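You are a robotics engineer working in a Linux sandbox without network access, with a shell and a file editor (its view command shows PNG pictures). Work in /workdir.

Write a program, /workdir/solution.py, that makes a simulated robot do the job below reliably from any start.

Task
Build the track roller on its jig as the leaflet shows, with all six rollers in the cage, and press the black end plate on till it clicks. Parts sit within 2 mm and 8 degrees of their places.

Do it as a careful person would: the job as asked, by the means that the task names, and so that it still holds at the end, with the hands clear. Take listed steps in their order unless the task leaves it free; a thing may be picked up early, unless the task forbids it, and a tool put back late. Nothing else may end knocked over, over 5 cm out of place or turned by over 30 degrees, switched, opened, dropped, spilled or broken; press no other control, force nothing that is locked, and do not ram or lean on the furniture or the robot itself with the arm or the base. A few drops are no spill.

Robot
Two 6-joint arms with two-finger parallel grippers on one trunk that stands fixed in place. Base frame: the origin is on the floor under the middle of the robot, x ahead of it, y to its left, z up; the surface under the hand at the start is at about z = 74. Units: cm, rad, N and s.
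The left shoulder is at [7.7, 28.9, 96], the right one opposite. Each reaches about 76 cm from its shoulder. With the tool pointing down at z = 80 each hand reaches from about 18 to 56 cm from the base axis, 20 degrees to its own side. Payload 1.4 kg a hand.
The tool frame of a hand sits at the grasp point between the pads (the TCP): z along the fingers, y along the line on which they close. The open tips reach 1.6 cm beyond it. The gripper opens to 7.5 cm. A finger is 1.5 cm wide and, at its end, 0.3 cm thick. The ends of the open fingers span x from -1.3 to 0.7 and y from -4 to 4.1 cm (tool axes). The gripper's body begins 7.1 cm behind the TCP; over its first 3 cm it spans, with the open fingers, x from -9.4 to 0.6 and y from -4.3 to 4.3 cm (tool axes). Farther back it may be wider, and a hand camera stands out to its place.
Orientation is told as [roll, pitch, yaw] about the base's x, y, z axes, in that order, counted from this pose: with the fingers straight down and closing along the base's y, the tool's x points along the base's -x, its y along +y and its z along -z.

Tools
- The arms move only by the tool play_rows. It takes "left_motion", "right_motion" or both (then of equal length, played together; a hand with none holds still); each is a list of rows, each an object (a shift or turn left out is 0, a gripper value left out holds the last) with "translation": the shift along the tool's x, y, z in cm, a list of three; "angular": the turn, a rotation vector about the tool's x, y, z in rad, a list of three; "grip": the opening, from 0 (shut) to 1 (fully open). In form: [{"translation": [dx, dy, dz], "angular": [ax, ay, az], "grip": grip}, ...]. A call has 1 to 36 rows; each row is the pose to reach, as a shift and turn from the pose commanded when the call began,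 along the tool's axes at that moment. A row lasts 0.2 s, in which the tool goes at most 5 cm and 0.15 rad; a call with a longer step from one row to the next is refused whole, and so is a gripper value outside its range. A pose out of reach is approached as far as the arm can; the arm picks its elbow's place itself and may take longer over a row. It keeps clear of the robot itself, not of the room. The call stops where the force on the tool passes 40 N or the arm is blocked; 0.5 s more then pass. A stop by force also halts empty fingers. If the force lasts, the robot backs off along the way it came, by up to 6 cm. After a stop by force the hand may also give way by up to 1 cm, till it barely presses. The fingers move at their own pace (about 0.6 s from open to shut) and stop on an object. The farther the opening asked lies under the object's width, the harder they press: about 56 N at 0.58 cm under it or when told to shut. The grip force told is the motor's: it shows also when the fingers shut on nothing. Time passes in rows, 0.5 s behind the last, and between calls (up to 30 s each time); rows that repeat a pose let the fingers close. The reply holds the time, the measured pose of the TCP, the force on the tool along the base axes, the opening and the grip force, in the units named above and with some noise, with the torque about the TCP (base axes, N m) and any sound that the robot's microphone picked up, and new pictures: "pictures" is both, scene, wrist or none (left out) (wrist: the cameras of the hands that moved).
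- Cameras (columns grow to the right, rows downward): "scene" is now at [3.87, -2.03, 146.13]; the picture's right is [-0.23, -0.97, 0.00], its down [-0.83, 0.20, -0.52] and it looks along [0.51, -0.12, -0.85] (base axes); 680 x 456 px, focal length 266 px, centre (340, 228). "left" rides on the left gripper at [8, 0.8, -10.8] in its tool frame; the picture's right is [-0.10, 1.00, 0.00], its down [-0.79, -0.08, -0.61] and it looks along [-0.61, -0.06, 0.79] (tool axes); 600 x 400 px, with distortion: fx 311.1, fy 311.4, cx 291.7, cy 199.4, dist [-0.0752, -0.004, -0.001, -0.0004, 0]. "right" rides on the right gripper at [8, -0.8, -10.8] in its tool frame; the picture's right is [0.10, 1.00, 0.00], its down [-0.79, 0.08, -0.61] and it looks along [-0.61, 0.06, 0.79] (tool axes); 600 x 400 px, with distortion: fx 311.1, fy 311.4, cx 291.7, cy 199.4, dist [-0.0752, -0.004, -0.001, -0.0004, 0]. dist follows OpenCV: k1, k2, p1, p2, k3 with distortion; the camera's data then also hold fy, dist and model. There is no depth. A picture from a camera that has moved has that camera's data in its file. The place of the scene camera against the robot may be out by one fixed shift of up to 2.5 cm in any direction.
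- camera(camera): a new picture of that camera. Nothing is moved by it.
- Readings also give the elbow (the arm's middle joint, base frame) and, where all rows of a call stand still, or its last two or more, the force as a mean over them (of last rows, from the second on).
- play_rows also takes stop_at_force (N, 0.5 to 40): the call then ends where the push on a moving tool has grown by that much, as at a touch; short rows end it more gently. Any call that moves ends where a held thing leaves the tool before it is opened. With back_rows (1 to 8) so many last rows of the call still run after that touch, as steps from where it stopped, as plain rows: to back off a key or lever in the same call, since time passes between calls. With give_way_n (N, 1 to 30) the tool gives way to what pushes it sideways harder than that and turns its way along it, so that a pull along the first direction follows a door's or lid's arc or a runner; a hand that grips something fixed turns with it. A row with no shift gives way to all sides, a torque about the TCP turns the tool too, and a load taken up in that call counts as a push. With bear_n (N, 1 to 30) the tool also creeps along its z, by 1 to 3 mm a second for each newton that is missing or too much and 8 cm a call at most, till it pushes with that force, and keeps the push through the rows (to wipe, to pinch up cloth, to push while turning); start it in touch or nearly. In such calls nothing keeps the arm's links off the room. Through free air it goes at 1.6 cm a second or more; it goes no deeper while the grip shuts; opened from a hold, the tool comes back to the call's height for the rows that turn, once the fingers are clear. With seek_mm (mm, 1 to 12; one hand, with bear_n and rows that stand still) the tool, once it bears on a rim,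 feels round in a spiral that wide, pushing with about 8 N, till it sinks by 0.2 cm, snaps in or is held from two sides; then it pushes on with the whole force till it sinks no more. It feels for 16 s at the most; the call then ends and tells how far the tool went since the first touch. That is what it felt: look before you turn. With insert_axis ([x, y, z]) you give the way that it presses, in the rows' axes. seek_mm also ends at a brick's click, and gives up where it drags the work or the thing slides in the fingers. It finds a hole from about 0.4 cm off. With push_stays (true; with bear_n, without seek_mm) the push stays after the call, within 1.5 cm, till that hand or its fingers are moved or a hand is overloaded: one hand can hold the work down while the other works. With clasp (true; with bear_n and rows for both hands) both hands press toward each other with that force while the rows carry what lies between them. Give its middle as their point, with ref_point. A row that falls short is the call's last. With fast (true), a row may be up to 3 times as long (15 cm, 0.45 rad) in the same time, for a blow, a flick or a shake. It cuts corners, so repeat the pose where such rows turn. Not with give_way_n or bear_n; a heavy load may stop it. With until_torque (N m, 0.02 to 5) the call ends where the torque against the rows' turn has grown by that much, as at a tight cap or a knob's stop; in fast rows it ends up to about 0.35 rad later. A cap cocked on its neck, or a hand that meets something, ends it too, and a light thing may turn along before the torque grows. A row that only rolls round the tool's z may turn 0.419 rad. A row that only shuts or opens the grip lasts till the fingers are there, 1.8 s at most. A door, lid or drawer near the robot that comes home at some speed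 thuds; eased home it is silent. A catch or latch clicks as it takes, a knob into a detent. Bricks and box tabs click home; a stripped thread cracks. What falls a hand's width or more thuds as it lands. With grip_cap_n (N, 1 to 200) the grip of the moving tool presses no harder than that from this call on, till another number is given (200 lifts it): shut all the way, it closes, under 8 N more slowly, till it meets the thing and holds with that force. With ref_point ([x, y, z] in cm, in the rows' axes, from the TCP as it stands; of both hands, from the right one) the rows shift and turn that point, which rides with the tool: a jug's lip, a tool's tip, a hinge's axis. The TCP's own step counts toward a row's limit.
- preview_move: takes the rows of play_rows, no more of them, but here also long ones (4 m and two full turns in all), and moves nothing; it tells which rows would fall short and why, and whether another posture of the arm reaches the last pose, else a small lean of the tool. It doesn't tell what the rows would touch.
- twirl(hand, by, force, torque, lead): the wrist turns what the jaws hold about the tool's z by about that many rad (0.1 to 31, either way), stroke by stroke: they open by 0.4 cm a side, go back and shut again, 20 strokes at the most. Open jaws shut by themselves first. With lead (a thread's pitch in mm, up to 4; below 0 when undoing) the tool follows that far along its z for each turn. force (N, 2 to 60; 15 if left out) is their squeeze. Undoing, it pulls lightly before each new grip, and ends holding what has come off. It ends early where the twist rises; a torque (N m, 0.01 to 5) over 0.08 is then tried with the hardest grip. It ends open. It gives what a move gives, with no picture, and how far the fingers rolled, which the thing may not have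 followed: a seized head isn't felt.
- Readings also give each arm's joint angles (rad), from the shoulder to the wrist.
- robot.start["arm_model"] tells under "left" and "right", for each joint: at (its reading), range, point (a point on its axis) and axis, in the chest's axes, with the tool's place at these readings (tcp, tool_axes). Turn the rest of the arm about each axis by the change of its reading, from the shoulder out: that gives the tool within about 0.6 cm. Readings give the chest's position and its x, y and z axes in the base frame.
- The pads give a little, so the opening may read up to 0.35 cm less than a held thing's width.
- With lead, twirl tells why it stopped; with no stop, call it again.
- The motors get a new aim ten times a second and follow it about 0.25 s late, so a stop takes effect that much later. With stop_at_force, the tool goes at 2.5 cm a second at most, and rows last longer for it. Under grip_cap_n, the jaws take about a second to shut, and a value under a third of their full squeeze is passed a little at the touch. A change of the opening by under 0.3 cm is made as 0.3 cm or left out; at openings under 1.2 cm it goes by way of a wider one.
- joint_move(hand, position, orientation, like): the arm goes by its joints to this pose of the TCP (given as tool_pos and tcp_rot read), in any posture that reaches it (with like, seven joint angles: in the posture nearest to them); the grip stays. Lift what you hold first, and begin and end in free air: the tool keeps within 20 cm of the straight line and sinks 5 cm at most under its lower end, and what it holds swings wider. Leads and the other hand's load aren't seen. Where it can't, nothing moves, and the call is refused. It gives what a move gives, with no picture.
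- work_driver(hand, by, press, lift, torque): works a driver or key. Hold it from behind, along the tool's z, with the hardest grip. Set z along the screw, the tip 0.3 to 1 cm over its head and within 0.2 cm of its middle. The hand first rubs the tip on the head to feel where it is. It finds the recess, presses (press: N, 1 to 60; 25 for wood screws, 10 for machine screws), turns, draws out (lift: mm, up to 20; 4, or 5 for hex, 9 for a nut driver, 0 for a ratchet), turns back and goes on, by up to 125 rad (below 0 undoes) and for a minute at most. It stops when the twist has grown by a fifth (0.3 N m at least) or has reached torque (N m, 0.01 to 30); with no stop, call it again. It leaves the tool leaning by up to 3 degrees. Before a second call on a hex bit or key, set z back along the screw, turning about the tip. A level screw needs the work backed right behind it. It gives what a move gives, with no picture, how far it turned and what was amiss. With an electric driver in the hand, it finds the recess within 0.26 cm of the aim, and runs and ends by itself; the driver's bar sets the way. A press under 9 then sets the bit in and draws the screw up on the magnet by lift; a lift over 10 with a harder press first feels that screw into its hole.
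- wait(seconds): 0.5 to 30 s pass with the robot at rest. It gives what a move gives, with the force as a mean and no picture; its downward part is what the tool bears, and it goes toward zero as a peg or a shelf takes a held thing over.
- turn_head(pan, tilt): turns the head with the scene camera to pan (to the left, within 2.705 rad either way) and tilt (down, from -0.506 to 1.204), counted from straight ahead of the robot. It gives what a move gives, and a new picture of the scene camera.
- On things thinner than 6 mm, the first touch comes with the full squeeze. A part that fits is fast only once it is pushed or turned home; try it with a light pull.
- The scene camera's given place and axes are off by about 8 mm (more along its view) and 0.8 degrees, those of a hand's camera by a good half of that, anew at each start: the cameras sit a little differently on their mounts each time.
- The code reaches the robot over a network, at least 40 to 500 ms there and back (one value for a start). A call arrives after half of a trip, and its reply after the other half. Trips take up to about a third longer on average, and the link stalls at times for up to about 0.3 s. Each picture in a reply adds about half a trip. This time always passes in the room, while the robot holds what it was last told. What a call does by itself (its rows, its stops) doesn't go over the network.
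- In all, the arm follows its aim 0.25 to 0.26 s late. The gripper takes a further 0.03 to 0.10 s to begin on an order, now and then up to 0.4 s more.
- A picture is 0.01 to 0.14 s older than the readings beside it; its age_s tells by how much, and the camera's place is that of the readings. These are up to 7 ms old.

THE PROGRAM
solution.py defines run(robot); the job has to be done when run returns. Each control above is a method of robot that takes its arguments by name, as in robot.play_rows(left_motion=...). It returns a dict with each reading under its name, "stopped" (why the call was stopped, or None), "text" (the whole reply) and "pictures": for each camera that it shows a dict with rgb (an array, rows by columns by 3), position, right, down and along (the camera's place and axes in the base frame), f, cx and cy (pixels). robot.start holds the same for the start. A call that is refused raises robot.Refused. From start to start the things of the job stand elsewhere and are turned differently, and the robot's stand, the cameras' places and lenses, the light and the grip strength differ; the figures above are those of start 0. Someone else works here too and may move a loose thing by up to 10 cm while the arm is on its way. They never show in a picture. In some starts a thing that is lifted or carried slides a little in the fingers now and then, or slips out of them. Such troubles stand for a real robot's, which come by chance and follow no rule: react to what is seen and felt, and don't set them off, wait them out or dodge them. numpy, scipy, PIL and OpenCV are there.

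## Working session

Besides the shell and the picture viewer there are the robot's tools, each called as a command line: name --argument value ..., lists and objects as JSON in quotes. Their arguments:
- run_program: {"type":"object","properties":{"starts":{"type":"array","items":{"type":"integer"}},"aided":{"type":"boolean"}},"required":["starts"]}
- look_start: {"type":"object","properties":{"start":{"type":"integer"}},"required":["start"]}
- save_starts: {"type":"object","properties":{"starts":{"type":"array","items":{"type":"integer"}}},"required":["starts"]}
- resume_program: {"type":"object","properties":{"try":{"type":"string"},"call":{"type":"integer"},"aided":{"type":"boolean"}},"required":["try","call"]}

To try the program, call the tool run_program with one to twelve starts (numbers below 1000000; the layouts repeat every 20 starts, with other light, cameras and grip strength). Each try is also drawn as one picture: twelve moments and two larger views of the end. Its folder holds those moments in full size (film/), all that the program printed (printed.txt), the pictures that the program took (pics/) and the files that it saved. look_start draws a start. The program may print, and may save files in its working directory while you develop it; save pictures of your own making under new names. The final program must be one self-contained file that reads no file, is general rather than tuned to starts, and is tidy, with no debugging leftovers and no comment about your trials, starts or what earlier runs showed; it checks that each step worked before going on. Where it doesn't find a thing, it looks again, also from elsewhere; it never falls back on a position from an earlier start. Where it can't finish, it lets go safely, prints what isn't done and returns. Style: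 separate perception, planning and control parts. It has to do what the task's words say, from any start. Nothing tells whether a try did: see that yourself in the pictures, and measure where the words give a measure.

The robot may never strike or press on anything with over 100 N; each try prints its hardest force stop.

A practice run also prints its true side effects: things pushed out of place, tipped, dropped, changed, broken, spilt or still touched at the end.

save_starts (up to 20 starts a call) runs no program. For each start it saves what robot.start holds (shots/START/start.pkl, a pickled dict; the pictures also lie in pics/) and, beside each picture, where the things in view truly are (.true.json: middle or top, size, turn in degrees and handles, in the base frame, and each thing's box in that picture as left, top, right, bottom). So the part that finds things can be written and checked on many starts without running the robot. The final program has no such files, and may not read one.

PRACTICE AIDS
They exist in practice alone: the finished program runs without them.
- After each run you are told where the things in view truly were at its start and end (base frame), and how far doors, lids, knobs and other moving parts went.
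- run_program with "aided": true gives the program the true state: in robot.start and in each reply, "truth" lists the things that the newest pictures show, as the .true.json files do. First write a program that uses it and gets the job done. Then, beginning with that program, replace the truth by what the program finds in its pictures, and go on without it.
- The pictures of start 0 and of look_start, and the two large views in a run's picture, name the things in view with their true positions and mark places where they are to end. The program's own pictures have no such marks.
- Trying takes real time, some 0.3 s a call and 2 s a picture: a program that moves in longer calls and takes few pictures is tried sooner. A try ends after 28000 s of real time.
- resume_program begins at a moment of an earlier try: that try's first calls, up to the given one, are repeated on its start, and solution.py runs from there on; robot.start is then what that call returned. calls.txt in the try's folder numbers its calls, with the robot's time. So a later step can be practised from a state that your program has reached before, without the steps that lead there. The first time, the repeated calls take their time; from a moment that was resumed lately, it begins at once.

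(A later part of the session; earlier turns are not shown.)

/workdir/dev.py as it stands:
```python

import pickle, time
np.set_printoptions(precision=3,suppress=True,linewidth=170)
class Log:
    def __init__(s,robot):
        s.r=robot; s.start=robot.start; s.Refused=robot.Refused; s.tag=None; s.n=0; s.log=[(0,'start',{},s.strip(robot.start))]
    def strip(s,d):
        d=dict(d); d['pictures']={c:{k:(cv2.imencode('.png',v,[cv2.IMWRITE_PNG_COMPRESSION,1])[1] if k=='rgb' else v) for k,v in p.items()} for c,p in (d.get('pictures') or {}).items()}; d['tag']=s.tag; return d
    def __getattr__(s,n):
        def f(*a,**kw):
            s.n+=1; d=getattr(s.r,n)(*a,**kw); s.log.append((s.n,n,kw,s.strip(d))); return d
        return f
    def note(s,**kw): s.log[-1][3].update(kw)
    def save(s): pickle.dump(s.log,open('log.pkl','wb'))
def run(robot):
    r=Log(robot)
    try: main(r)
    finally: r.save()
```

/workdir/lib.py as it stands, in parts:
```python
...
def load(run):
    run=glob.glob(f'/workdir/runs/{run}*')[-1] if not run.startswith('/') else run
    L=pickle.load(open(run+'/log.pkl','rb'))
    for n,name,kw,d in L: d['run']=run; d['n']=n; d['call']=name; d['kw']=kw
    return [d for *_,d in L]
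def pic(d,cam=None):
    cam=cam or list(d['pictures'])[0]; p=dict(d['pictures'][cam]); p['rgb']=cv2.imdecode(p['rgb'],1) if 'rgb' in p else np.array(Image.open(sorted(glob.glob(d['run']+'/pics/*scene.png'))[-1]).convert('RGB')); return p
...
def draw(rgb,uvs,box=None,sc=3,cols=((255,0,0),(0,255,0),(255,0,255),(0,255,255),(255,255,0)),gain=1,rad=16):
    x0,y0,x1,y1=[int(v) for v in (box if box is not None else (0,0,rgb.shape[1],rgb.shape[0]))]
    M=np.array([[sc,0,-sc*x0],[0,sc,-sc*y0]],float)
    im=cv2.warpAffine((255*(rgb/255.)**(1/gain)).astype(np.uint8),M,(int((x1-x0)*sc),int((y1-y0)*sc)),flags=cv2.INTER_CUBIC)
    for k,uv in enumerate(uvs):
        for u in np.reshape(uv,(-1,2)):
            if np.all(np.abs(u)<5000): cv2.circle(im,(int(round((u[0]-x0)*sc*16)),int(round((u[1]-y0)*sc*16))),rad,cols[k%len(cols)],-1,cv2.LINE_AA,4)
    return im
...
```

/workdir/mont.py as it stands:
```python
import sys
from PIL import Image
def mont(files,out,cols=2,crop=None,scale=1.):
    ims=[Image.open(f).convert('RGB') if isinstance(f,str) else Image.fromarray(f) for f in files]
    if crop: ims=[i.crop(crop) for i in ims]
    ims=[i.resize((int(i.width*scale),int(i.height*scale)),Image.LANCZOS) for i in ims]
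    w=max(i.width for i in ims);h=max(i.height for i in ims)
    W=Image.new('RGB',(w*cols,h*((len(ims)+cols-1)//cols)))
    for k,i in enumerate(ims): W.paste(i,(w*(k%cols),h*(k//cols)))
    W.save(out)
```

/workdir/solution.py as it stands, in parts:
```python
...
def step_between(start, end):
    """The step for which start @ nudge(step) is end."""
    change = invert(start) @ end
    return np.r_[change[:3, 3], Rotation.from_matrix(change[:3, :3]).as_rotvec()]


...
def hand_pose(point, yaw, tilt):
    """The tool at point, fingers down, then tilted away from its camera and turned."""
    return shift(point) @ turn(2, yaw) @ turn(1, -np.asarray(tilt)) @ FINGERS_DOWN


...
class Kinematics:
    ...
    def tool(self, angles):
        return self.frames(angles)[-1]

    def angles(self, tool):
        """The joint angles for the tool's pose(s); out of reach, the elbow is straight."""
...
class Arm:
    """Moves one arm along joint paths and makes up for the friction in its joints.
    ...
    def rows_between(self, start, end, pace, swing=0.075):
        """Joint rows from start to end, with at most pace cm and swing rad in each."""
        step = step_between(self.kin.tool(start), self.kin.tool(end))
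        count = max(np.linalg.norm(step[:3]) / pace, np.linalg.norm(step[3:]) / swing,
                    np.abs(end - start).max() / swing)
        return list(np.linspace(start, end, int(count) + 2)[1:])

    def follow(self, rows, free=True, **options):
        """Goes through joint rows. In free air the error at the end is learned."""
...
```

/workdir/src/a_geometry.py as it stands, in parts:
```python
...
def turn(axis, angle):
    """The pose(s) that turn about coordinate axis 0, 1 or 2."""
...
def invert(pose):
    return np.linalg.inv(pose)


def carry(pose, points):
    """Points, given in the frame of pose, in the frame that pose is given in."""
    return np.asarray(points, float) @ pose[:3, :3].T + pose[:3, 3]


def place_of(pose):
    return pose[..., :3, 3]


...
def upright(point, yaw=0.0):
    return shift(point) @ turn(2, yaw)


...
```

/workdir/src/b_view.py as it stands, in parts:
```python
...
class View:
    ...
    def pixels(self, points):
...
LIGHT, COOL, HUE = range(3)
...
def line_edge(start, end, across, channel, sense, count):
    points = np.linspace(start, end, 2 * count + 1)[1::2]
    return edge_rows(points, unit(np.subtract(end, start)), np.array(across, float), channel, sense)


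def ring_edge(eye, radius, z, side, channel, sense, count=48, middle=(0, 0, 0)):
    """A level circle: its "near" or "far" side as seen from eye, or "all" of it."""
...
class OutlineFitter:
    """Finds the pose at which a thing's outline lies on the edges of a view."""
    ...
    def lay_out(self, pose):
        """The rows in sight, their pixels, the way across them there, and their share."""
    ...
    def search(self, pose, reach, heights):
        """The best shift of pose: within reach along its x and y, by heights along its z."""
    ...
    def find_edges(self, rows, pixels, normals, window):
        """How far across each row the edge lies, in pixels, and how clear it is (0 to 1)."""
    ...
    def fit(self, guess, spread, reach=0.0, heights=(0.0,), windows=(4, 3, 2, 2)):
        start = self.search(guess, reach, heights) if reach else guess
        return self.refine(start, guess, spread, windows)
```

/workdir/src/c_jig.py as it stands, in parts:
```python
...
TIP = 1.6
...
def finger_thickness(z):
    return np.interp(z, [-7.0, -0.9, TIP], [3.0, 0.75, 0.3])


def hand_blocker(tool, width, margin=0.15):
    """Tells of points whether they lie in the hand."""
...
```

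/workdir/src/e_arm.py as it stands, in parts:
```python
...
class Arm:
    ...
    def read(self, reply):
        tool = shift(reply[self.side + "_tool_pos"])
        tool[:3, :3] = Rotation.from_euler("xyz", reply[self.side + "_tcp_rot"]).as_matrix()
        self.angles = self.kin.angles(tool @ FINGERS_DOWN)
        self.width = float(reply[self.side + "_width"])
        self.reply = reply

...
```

View /workdir/a.png

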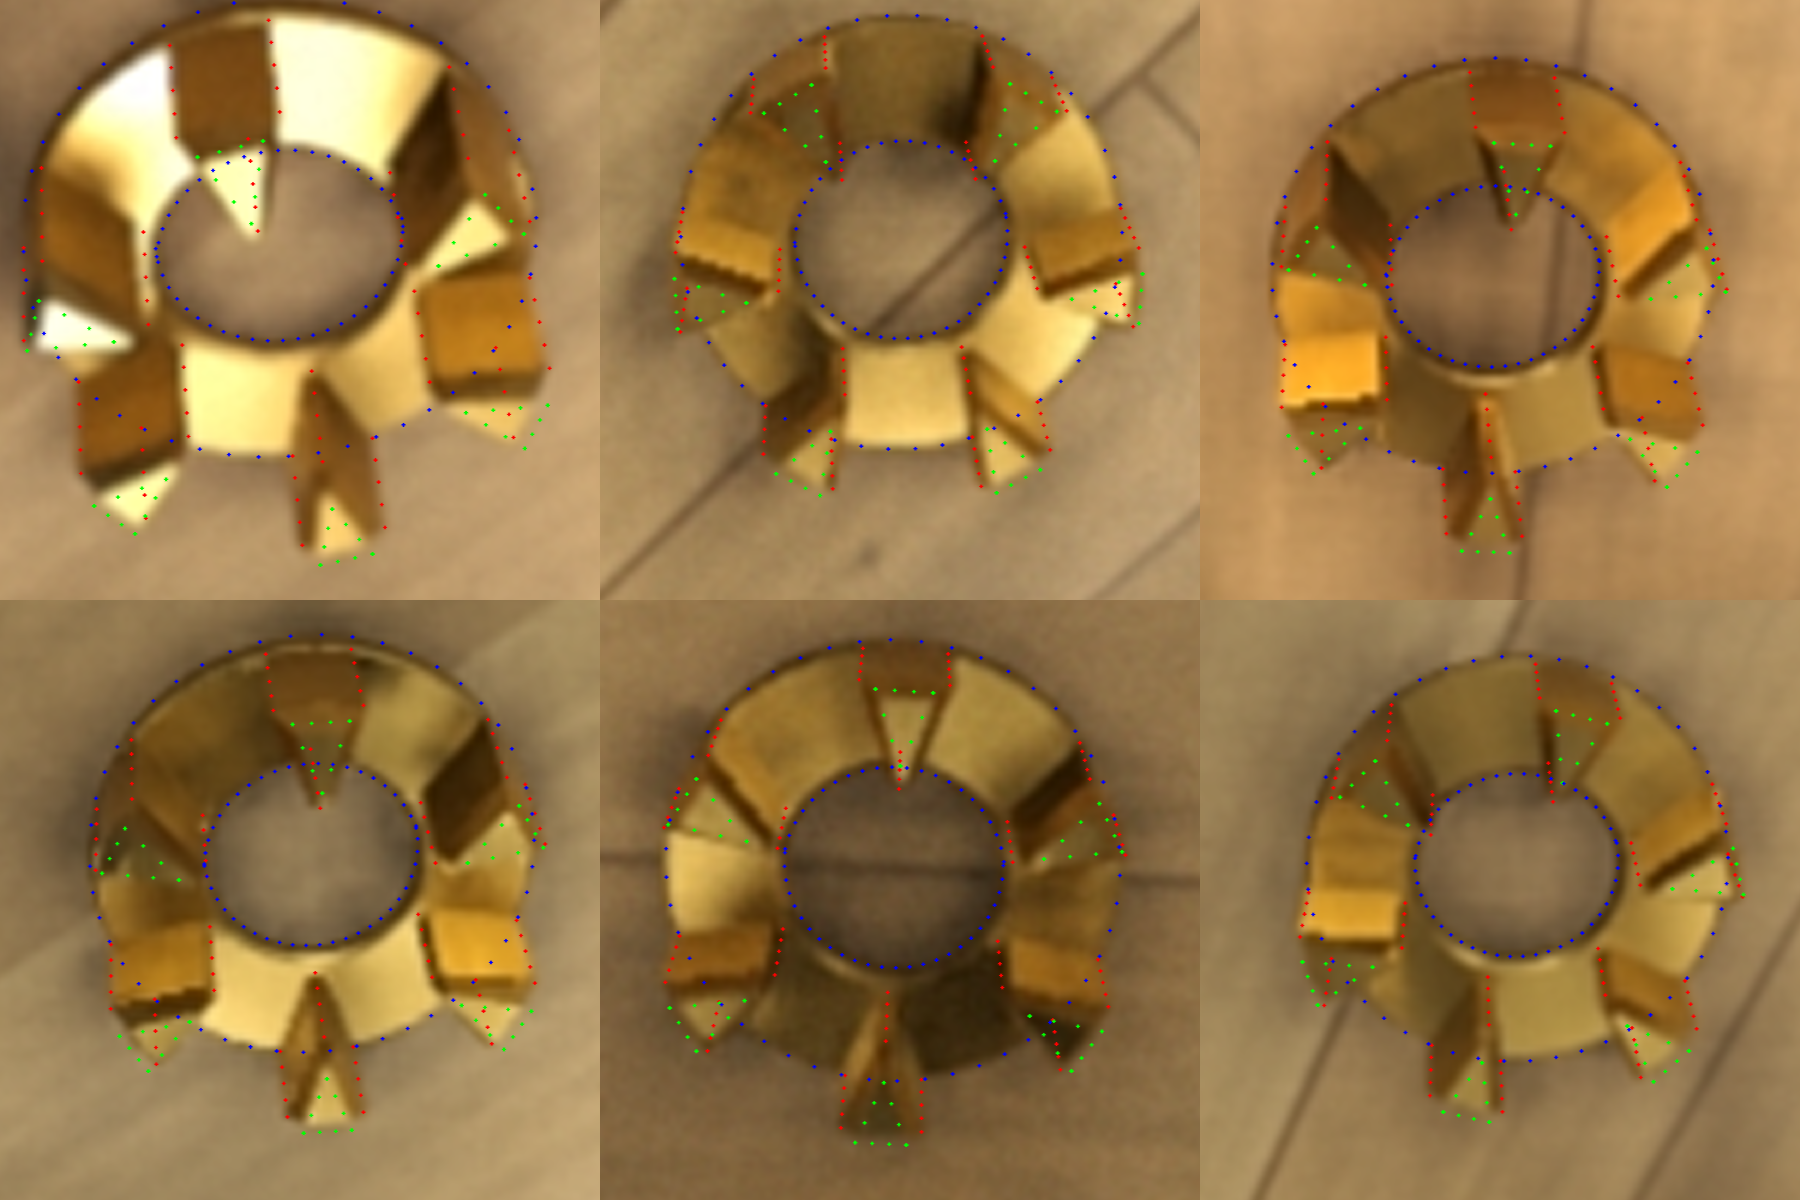

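```bash
cd /workdir && cat > x3.py <<'E'
def prev(A,Ts):
    s=A.kin.tool(A.command); rows=[step_between(s,T) for T in Ts]
    d=A.robot.preview_move(**{A.side+'_motion':[{"translation": s[:3].tolist(), "angular": s[3:].tolist()} for s in rows]}); return d
def main(r):
    R,L=[Arm(r,s) for s in('right','left')]
    L.follow(L.rows_between(L.goal,np.array([0.95,-0.15,1.55,1.6,0,0]),2.5))
    R.follow(R.rows_between(R.goal,R.kin.angles(hand_pose([24,0,96],1.3,0)),2.5))
    d=prev(R,[hand_pose([10,0,z],1.57,0) for z in np.arange(96,78,-1.)]); print(d.keys()); print(d['text'])
    d=prev(R,[hand_pose([x,0,76],1.57,0) for x in np.arange(30,12,-1.)]); print(d['text'])
    d=prev(R,[hand_pose([x,0,76],0,0) for x in np.arange(32,14,-1.)]); print(d['text'])
    r.tag='side'
    for p,yaw,t in (([24,0,96],1.3,0.3),([28,-2,90],2.2,0.6),([27,0,84],2.5,0.7)):
        R.follow(R.rows_between(R.goal,R.kin.angles(hand_pose(p,yaw,t)),2.5),picture=True); print(R.reply['stopped'])
E
cat src/*.py dev.py x3.py > solution.py
```

```text
(no output)
```

run_program --starts '[3]' --aided true

```text
start 3: the program ran to its end; ended at 17 s after 8 calls; force stops 0; side effects: none; picture: runs/013_start3/film.png
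truly, at the start (base frame, cm): flanged inner race middle [33.6, 6.6, 75.8], turned -96.0 degrees; brass cage middle [18.5, 1.7, 74.9], turned 23.0 degrees; steel tyre middle [38.4, 19.1, 75.2], turned 153.0 degrees; bearing roller middle [44.1, 11.5, 75.0], turned -61.0 degrees; bearing roller middle [28.4, -12.7, 74.6], turned 80.0 degrees; bearing roller middle [26.7, 1.7, 75.0], turned 40.0 degrees; bearing roller middle [29.2, 18.7, 75.0], turned -102.0 degrees; bearing roller middle [25.8, -16.9, 75.0], turned -141.0 degrees; bearing roller middle [37.5, 12.4, 75.0], turned -9.0 degrees; black end plate middle [23.1, 10.8, 74.4], turned 65.0 degrees; blue hose plug middle [32.9, 31.4, 74.7], turned -180.0 degrees; roller block middle [36.7, -12.9, 74.6], turned -79.0 degrees; green hose plug middle [23.9, 33.9, 74.7], turned -180.0 degrees; yellow hose plug middle [37.4, 44.9, 74.7], turned -180.0 degrees; red hose plug middle [28.4, 46.9, 74.7], turned -180.0 degrees; green steel type middle [34.9, -30.3, 77.0], turned -90.0 degrees
truly, at the end (base frame, cm): flanged inner race middle [33.6, 6.6, 75.8], turned -96.0 degrees; brass cage middle [18.5, 1.7, 74.9], turned 23.0 degrees; steel tyre middle [38.4, 19.1, 75.2], turned 153.0 degrees; bearing roller middle [44.1, 11.5, 75.0], turned -61.0 degrees; bearing roller middle [28.4, -12.7, 74.6], turned 80.0 degrees; bearing roller middle [26.7, 1.7, 75.0], turned 40.0 degrees; bearing roller middle [29.2, 18.7, 75.0], turned -102.0 degrees; bearing roller middle [25.8, -16.9, 75.0], turned -141.0 degrees; bearing roller middle [37.5, 12.4, 75.0], turned -9.0 degrees; black end plate middle [23.1, 10.8, 74.4], turned 65.0 degrees; roller block middle [36.7, -12.9, 74.6], turned -79.0 degrees; red hose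 plug middle [28.4, 46.9, 74.7], turned -180.0 degrees; green hose plug middle [23.9, 33.9, 74.7], turned -180.0 degrees; green steel type middle [34.9, -30.3, 77.0], turned -90.0 degrees; blue hose plug middle [32.9, 31.4, 74.7], turned -180.0 degrees; purple steel type middle [39.7, -30.3, 77.0], turned -90.0 degrees
dict_keys(['stopped', 'text', 'right hand would fall short', 'truth', 'pictures'])
right hand would fall short: row 10, 11, 12, 13, 14, 15, 16, 17, 18 (row 10: the arm would meet the robot's body; short by 0.5 cm and 0.0 rad; no clear posture reaches the last pose from here)
right hand would fall short: row 9, 10, 11, 12, 13, 14, 15, 16, 17, 18 (row 9: the arm would meet the robot's body; short by 0.8 cm and 0.0 rad; no clear posture reaches the last pose from here)
right hand would fall short: row 17, 18 (row 17: the arm would meet the robot's body; short by 1.1 cm and 0.0 rad; no clear posture reaches the last pose from here)
None
None
None
```

```bash
cd /workdir && python3 - <<'E'
from lib import *
L=load('013'); mont([pic(d)['rgb'] for d in L if d['tag']=='side']+['runs/013_start3/film/'+sorted(__import__('os').listdir('runs/013_start3/film'))[-1]],'a.png',2)
E
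ls runs/013_start3/film
```

```text
00_0s.png
01_0s.png
02_9s.png
03_9s.png
04_9s.png
05_9s.png
06_15s.png
07_15s.png
08_15s.png
09_15s.png
10_17s.png
11_17s.png
```

View /workdir/a.png

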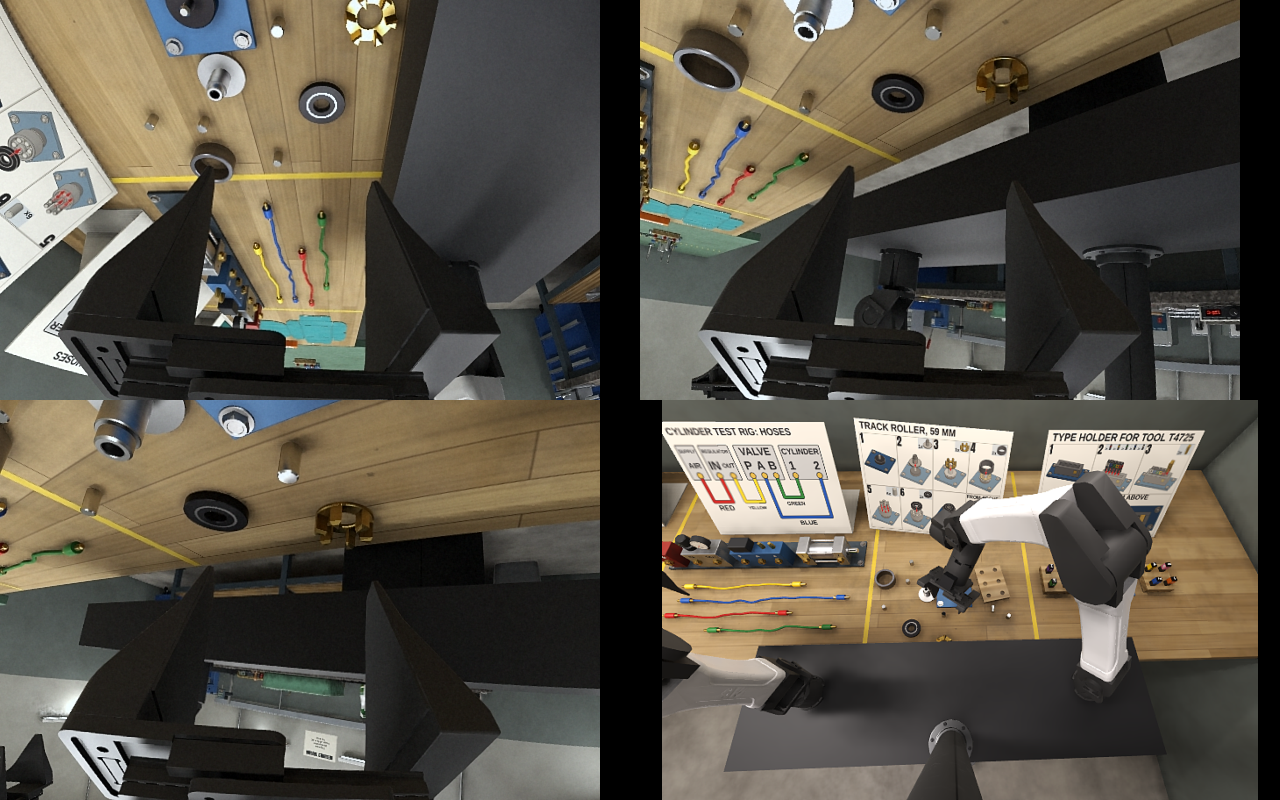

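```bash
cd /workdir && cat > x3.py <<'E'
import re
def prev(A,Ts):
    s=A.kin.tool(A.command); rows=[step_between(s,T) for T in Ts]
    d=A.robot.preview_move(**{A.side+'_motion':[{"translation": s[:3].tolist(), "angular": s[3:].tolist()} for s in rows]})
    m=re.search(r'\(row (\d+): (.*?); short by ([\d.]+) cm',d['text'])
    return (int(m[1])-1,m[2][-12:],float(m[3])) if m else (len(Ts)-1,'none',0)
def main(r):
    R,L=[Arm(r,s) for s in('right','left')]
    L.follow(L.rows_between(L.goal,np.array([0.95,-0.15,1.55,1.6,0,0]),2.5))
    R.follow(R.rows_between(R.goal,R.kin.angles(hand_pose([26,0,96],1.3,0)),2.5))
    for t in (0,0.5,0.7,0.9,1.1,1.3,1.57):
        zs=np.arange(102,80,-1.); k,w,s=prev(R,[hand_pose([7,12,z],1.57,t) for z in zs]); print('top tilt',t,zs[k]+s,w)
    for g in (1,0.35):
        R.grip=g; R.follow([R.goal]*5)
        o=[]
        for z in (70,72,74,76,77,78,79,80,81,82,83,84,85,86):
            xs=np.arange(32,12,-1.); k,w,s=prev(R,[hand_pose([x,5,z],1.57,0) for x in xs]); o.append((z,float(xs[k]+s),w[-4:]))
        print('side',g,o)
    o=[]
    for z in (68,70,71,72,73,74,75,76,78,82,85):
        xs=np.arange(32,12,-1.); k,w,s=prev(R,[hand_pose([x,-5,z],0,0) for x in xs]); o.append((z,float(xs[k]+s),w[-4:]))
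    print('front',o)
E
cat src/*.py dev.py x3.py > solution.py
```

```text
(no output)
```

run_program --starts '[3]' --aided true

```text
start 3: the program ran to its end; ended at 19 s after 50 calls; force stops 0; side effects: none; picture: runs/014_start3/film.png
truly, at the start (base frame, cm): flanged inner race middle [33.6, 6.6, 75.8], turned -96.0 degrees; brass cage middle [18.5, 1.7, 74.9], turned 23.0 degrees; steel tyre middle [38.4, 19.1, 75.2], turned 153.0 degrees; bearing roller middle [44.1, 11.5, 75.0], turned -61.0 degrees; bearing roller middle [28.4, -12.7, 74.6], turned 80.0 degrees; bearing roller middle [26.7, 1.7, 75.0], turned 40.0 degrees; bearing roller middle [29.2, 18.7, 75.0], turned -102.0 degrees; bearing roller middle [25.8, -16.9, 75.0], turned -141.0 degrees; bearing roller middle [37.5, 12.4, 75.0], turned -9.0 degrees; black end plate middle [23.1, 10.8, 74.4], turned 65.0 degrees; blue hose plug middle [32.9, 31.4, 74.7], turned -180.0 degrees; roller block middle [36.7, -12.9, 74.6], turned -79.0 degrees; green hose plug middle [23.9, 33.9, 74.7], turned -180.0 degrees; yellow hose plug middle [37.4, 44.9, 74.7], turned -180.0 degrees; red hose plug middle [28.4, 46.9, 74.7], turned -180.0 degrees; green steel type middle [34.9, -30.3, 77.0], turned -90.0 degrees
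truly, at the end (base frame, cm): flanged inner race middle [33.6, 6.6, 75.8], turned -96.0 degrees; brass cage middle [18.5, 1.7, 74.9], turned 23.0 degrees; steel tyre middle [38.4, 19.1, 75.2], turned 153.0 degrees; bearing roller middle [44.1, 11.5, 75.0], turned -61.0 degrees; bearing roller middle [28.4, -12.7, 74.6], turned 80.0 degrees; bearing roller middle [26.7, 1.7, 75.0], turned 40.0 degrees; bearing roller middle [29.2, 18.7, 75.0], turned -102.0 degrees; bearing roller middle [25.8, -16.9, 75.0], turned -141.0 degrees; bearing roller middle [37.5, 12.4, 75.0], turned -9.0 degrees; black end plate middle [23.1, 10.8, 74.4], turned 65.0 degrees; roller block middle [36.7, -12.9, 74.6], turned -79.0 degrees; red hose plug middle [28.4, 46.9, 74.7], turned -180.0 degrees; green hose plug middle [23.9, 33.9, 74.7], turned -180.0 degrees; yellow hose plug middle [37.4, 44.9, 74.7], turned -180.0 degrees; blue hose plug middle [32.9, 31.4, 74.7], turned -180.0 degrees; green steel type middle [34.9, -30.3, 77.0], turned -90.0 degrees
top tilt 0 114.7 he shoulder)
top tilt 0.5 87.7 robot's body
top tilt 0.7 87.6 robot's body
top tilt 0.9 87.5 robot's body
top tilt 1.1 89.5 robot's body
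top tilt 1.3 92.5 robot's body
top tilt 1.57 96.1 robot's body
side 1 [(70, 19.4, 'body'), (72, 20.9, 'body'), (74, 22.8, 'body'), (76, 22.8, 'body'), (77, 22.8, 'body'), (78, 22.8, 'body'), (79, 22.8, 'body'), (80, 22.8, 'body'), (81, 22.4, 'body'), (82, 22.0, 'body'), (83, 21.6, 'body'), (84, 21.2, 'body'), (85, 20.9, 'body'), (86, 20.6, 'body')]
side 0.35 [(70, 19.4, 'body'), (72, 20.9, 'body'), (74, 20.9, 'body'), (76, 20.9, 'body'), (77, 20.9, 'body'), (78, 20.9, 'body'), (79, 20.4, 'body'), (80, 20.4, 'body'), (81, 20.0, 'body'), (82, 19.6, 'body'), (83, 19.2, 'body'), (84, 18.8, 'body'), (85, 18.5, 'body'), (86, 18.4, 'body')]
front [(68, 26.5, 'body'), (70, 26.5, 'body'), (71, 26.7, 'body'), (72, 26.7, 'body'), (73, 26.7, 'body'), (74, 26.2, 'body'), (75, 25.4, 'body'), (76, 17.1, 'body'), (78, 17.1, 'body'), (82, 17.1, 'body'), (85, 17.1, 'body')]
```

```bash
cd /workdir && python3 - <<'E'
s=open('src/c_jig.py').read()
s=s.replace("np.interp(z, [-7.0, -0.9, TIP], [3.0, 0.75, 0.3])","np.interp(z, [-6.0, -2.0, TIP], [2.6, 1.0, 0.3])")
open('src/c_jig.py','w').write(s)
E
cat > src/d_parts.py <<'E'

# ======================================================================================
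# Perception: the parts
# ======================================================================================

# A part's frame lies in the middle of its underside, with z along its axis. The cage's
# x points at a prong.


def either_way(make_edge):
    """An edge whose background is unknown: it may show in brightness or in hue."""
    return np.vstack([make_edge(LIGHT, 0), make_edge(HUE, 0)])


def race_outline(eye):
    return np.vstack([either_way(lambda *look: ring_edge(eye, 2.57, 0.48, "all", *look, 60)),
                      ring_edge(eye, 0.52, 3.68, "all", LIGHT, 1, 20)])


def cage_outline(eye):
    edges = [ring_edge(eye, 1.1, 0.3, "near", HUE, -1, 36), ring_edge(eye, 1.1, 0, "far", HUE, -1, 36),
             ring_edge(eye, 2.22, 0, "near", HUE, 1), ring_edge(eye, 2.22, 0.3, "far", HUE, 1)]
    return np.vstack(edges + [prongs_outline(eye)])


def prongs_outline(eye):
    edges = []
    for prong in turn(2, np.arange(6) * np.pi / 3):
        waist = carry(prong, [(2.15, 0.38, 1.45), (2.15, -0.38, 1.45), (1.25, 0, 1.45)])
        top = carry(prong, [(2.1, 0.25, 1.8), (2.1, -0.25, 1.8), (1.42, 0, 1.8)])
        for k in range(3):
            out = np.cross(Z, top[k] - top[k - 1])
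            edges += [line_edge(top[k - 1], top[k], out, LIGHT, 0, 2),
                      line_edge(waist[k] - 1.1 * Z, waist[k], np.cross(Z, eye - waist[k]), LIGHT, 0, 3)]
            if k != 1:
                edges.append(line_edge(waist[k - 1], waist[k], out, LIGHT, 0, 2))
    return np.vstack(edges)


def tyre_outline(eye):
    return np.vstack([either_way(lambda *look: ring_edge(eye, 2.93, 2.3, "all", *look, 60)),
                      either_way(lambda *look: ring_edge(eye, 2.4, 2.3, "all", *look, 48))])


def end_plate_outline(eye):
    return np.vstack([ring_edge(eye, 1.5, 0.8, "all", LIGHT, 1), ring_edge(eye, 1.7, 0.8, "all", LIGHT, -1),
                      ring_edge(eye, 2.58, 0.78, "far", LIGHT, 0), ring_edge(eye, 2.58, 0.02, "near", LIGHT, 0)])


def roller_outline(eye):
    return either_way(lambda *look: ring_edge(eye, 0.57, 1.95, "all", *look, 24))


@dataclass(frozen=True)
class Kind:
    """A kind of part: its shape, how it is held, and how high it sits on the jig."""

    name: str
    outline: object
    body: tuple
    seat: float
    grip_width: float
    grip_height: float
    opening: float

    @property
    def radius(self):
        return max(tube[1] for tube in self.body)

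    @property
    def height(self):
        return max(tube[3] for tube in self.body)

    @property
    def core(self):
        """The body, a little shrunk, so that it doesn't hide its own edges."""
        return tuple((inner + 0.1 * (inner > 0), outer - 0.1, foot + 0.08, top - 0.08)
                     for inner, outer, foot, top in self.body)


RACE = Kind("inner race", race_outline, ((0, 2.6, 0, 0.5), (0, 1.0, 0, 2.9), (0, 0.8, 0, 3.7)),
            2.0, 2.0, 1.3, 4.4)
CAGE = Kind("cage", cage_outline, ((1.1, 2.25, 0, 0.3), (2.25, 2.25, 0, 1.8)), 2.5, 4.3, 0.45, 5.9)
TYRE = Kind("tyre", tyre_outline, ((2.33, 2.95, 0, 2.35),), 2.5, 5.9, 0.8, 7.5)
ROLLER = Kind("roller", roller_outline, ((0, 0.6, 0, 2.0),), 2.8, 1.2, 1.25, 2.7)
END_PLATE = Kind("end plate", end_plate_outline, ((0.85, 2.6, 0, 0.8),), 4.9, 5.2, 0.2, 6.8)
E
cat > t5.py <<'E'
from lib import *
H=pickle.load(open('H.pkl','rb'))
KN={'flanged inner race':RACE,'brass cage':CAGE,'steel tyre':TYRE,'black end plate':END_PLATE,'bearing roller':ROLLER}
for name,kind in KN.items():
    out=[];res={}
    for h in H:
        if h['name']!=name: continue
        v=h['view']; F=OutlineFitter(v,kind.outline,kind.core,[hand_blocker(h['tool'],7.5)])
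        g=upright(h['foot'],h['yaw']+np.pi/6)
        f=F.fit(g,[1,1,.3 if kind is not ROLLER else .05,.005,.005,.1 if kind is CAGE else 1e-4],1.5,windows=(3,2,2,2))
        out.append(np.r_[f.support,f.seen,10*(place_of(f.pose)-h['foot']),np.degrees(step_between(g,f.pose)[5])])
        rows,px,n,_=F.lay_out(f.pose); off,cl=F.find_edges(rows,px,n,2); eye=carry(invert(f.pose),v.eye)
        for r,o,c in zip(rows,off,cl):
            res.setdefault((round(np.hypot(*r[:2]),2),r[2].round(2),int(r[9]),'near' if (eye-r[:3])@r[6:9]>0 else 'far'),[]).append((o,c))
    out=np.array(out); print(name,len(out)); print(' support',np.sort(out[:,0]).round(2)[:14]); print(' mean',out.mean(0).round(2),'std',out.std(0).round(2),'max',np.abs(out).max(0).round(1))
    if kind is not CAGE:
        for k,a in sorted(res.items()):
            a=np.array(a); g=a[a[:,1]>0.8,0]; print('    ',[str(x) for x in k],'clear %.2f off %.2f mad %.2f'%(a[:,1].mean(),np.median(g),np.median(np.abs(g-np.median(g)))))
E
python3 t5.py
```

```text
flanged inner race 12
 support [0.7  0.77 0.8  0.8  0.81 0.83 0.86 0.88 0.9  0.9  0.92 0.97]
 mean [ 0.85  0.96 -1.39  0.04  0.68  0.  ] std [0.07 0.04 1.19 1.98 1.41 0.  ] max [1.  1.  2.7 3.1 3.  0. ]
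     ['0.52', '3.68', '0', 'far'] clear 1.00 off -1.19 mad 0.39
     ['0.52', '3.68', '0', 'near'] clear 1.00 off -0.24 mad 0.31
     ['2.57', '0.48', '0', 'far'] clear 0.96 off -0.19 mad 0.21
     ['2.57', '0.48', '0', 'near'] clear 0.95 off -0.32 mad 0.26
     ['2.57', '0.48', '2', 'far'] clear 0.97 off 0.27 mad 0.24
     ['2.57', '0.48', '2', 'near'] clear 0.95 off 0.32 mad 0.24
brass cage 13
 support [0.53 0.55 0.58 0.61 0.61 0.63 0.64 0.65 0.65 0.66 0.66 0.67 0.68]
 mean [ 0.63  1.   -1.15  0.16  1.97 -0.16] std [0.04 0.01 1.04 2.24 1.28 0.53] max [0.7 1.  3.1 4.6 4.4 1.1]
steel tyre 11
 support [0.5  0.53 0.55 0.56 0.6  0.6  0.61 0.62 0.62 0.64 0.66]
 mean [ 0.59  1.    1.26  1.36 -3.02 -0.  ] std [0.05 0.   1.5  1.83 1.8  0.  ] max [0.7 1.  2.8 4.2 6.2 0. ]
     ['2.4', '2.3', '0', 'far'] clear 1.00 off 0.12 mad 0.77
     ['2.4', '2.3', '0', 'near'] clear 0.98 off -0.07 mad 0.47
     ['2.4', '2.3', '2', 'far'] clear 0.99 off -1.37 mad 0.49
     ['2.4', '2.3', '2', 'near'] clear 0.95 off -0.90 mad 0.45
     ['2.93', '2.3', '0', 'far'] clear 0.95 off 0.25 mad 0.39
     ['2.93', '2.3', '0', 'near'] clear 0.94 off -0.23 mad 0.87
     ['2.93', '2.3', '2', 'far'] clear 1.00 off -0.02 mad 0.47
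     ['2.93', '2.3', '2', 'near'] clear 1.00 off 0.43 mad 0.48
black end plate 13
 support [0.82 0.92 0.95 0.98 0.99 0.99 1.   1.   1.   1.   1.   1.   1.  ]
 mean [ 0.97  1.   -0.35 -1.18 -0.87  0.  ] std [0.05 0.   1.43 1.32 0.86 0.  ] max [1.  1.  3.  3.6 2.3 0. ]
     ['1.5', '0.8', '0', 'far'] clear 1.00 off -0.22 mad 0.10
     ['1.5', '0.8', '0', 'near'] clear 1.00 off -0.39 mad 0.13
     ['1.7', '0.8', '0', 'far'] clear 1.00 off 0.42 mad 0.18
     ['1.7', '0.8', '0', 'near'] clear 1.00 off 0.29 mad 0.14
     ['2.58', '0.02', '0', 'near'] clear 0.97 off -0.04 mad 0.10
     ['2.58', '0.78', '0', 'far'] clear 1.00 off -0.03 mad 0.13
bearing roller 67
 support [0.48 0.5  0.5  0.54 0.54 0.54 0.54 0.54 0.54 0.56 0.56 0.56 0.58 0.58]
 mean [ 0.66  1.   -1.12 -0.66  0.01 -0.  ] std [0.1  0.   1.64 1.65 0.04 0.  ] max [0.9 1.  5.2 5.8 0.1 0. ]
     ['0.57', '1.95', '0', 'far'] clear 0.98 off -0.07 mad 0.43
     ['0.57', '1.95', '0', 'near'] clear 0.99 off -0.28 mad 0.71
     ['0.57', '1.95', '2', 'far'] clear 0.99 off 0.00 mad 0.64
     ['0.57', '1.95', '2', 'near'] clear 0.99 off 0.15 mad 0.39
```

```bash
cd /workdir && cat > t6.py <<'E'
from lib import *
H=pickle.load(open('H.pkl','rb')); ims=[]
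for name,kind,R,sc in (('steel tyre',TYRE,62,3.6),('flanged inner race',RACE,56,4)):
  for h in [h for h in H if h['name']==name][0:8:2]:
    v=h['view']; F=OutlineFitter(v,kind.outline,kind.core); f=F.fit(upright(h['foot']),[1,1,.3,.005,.005,1e-4],1.5)
    u=v.pixels(place_of(f.pose)+1.6*Z); ims.append(draw(h['p']['rgb'],[F.lay_out(f.pose)[1][::3]],(u[0]-R,u[1]-R,u[0]+R,u[1]+R),sc,gain=1.5))
mont(ims,'a.png',4)
E
python3 t6.py
```

```text
(no output)
```

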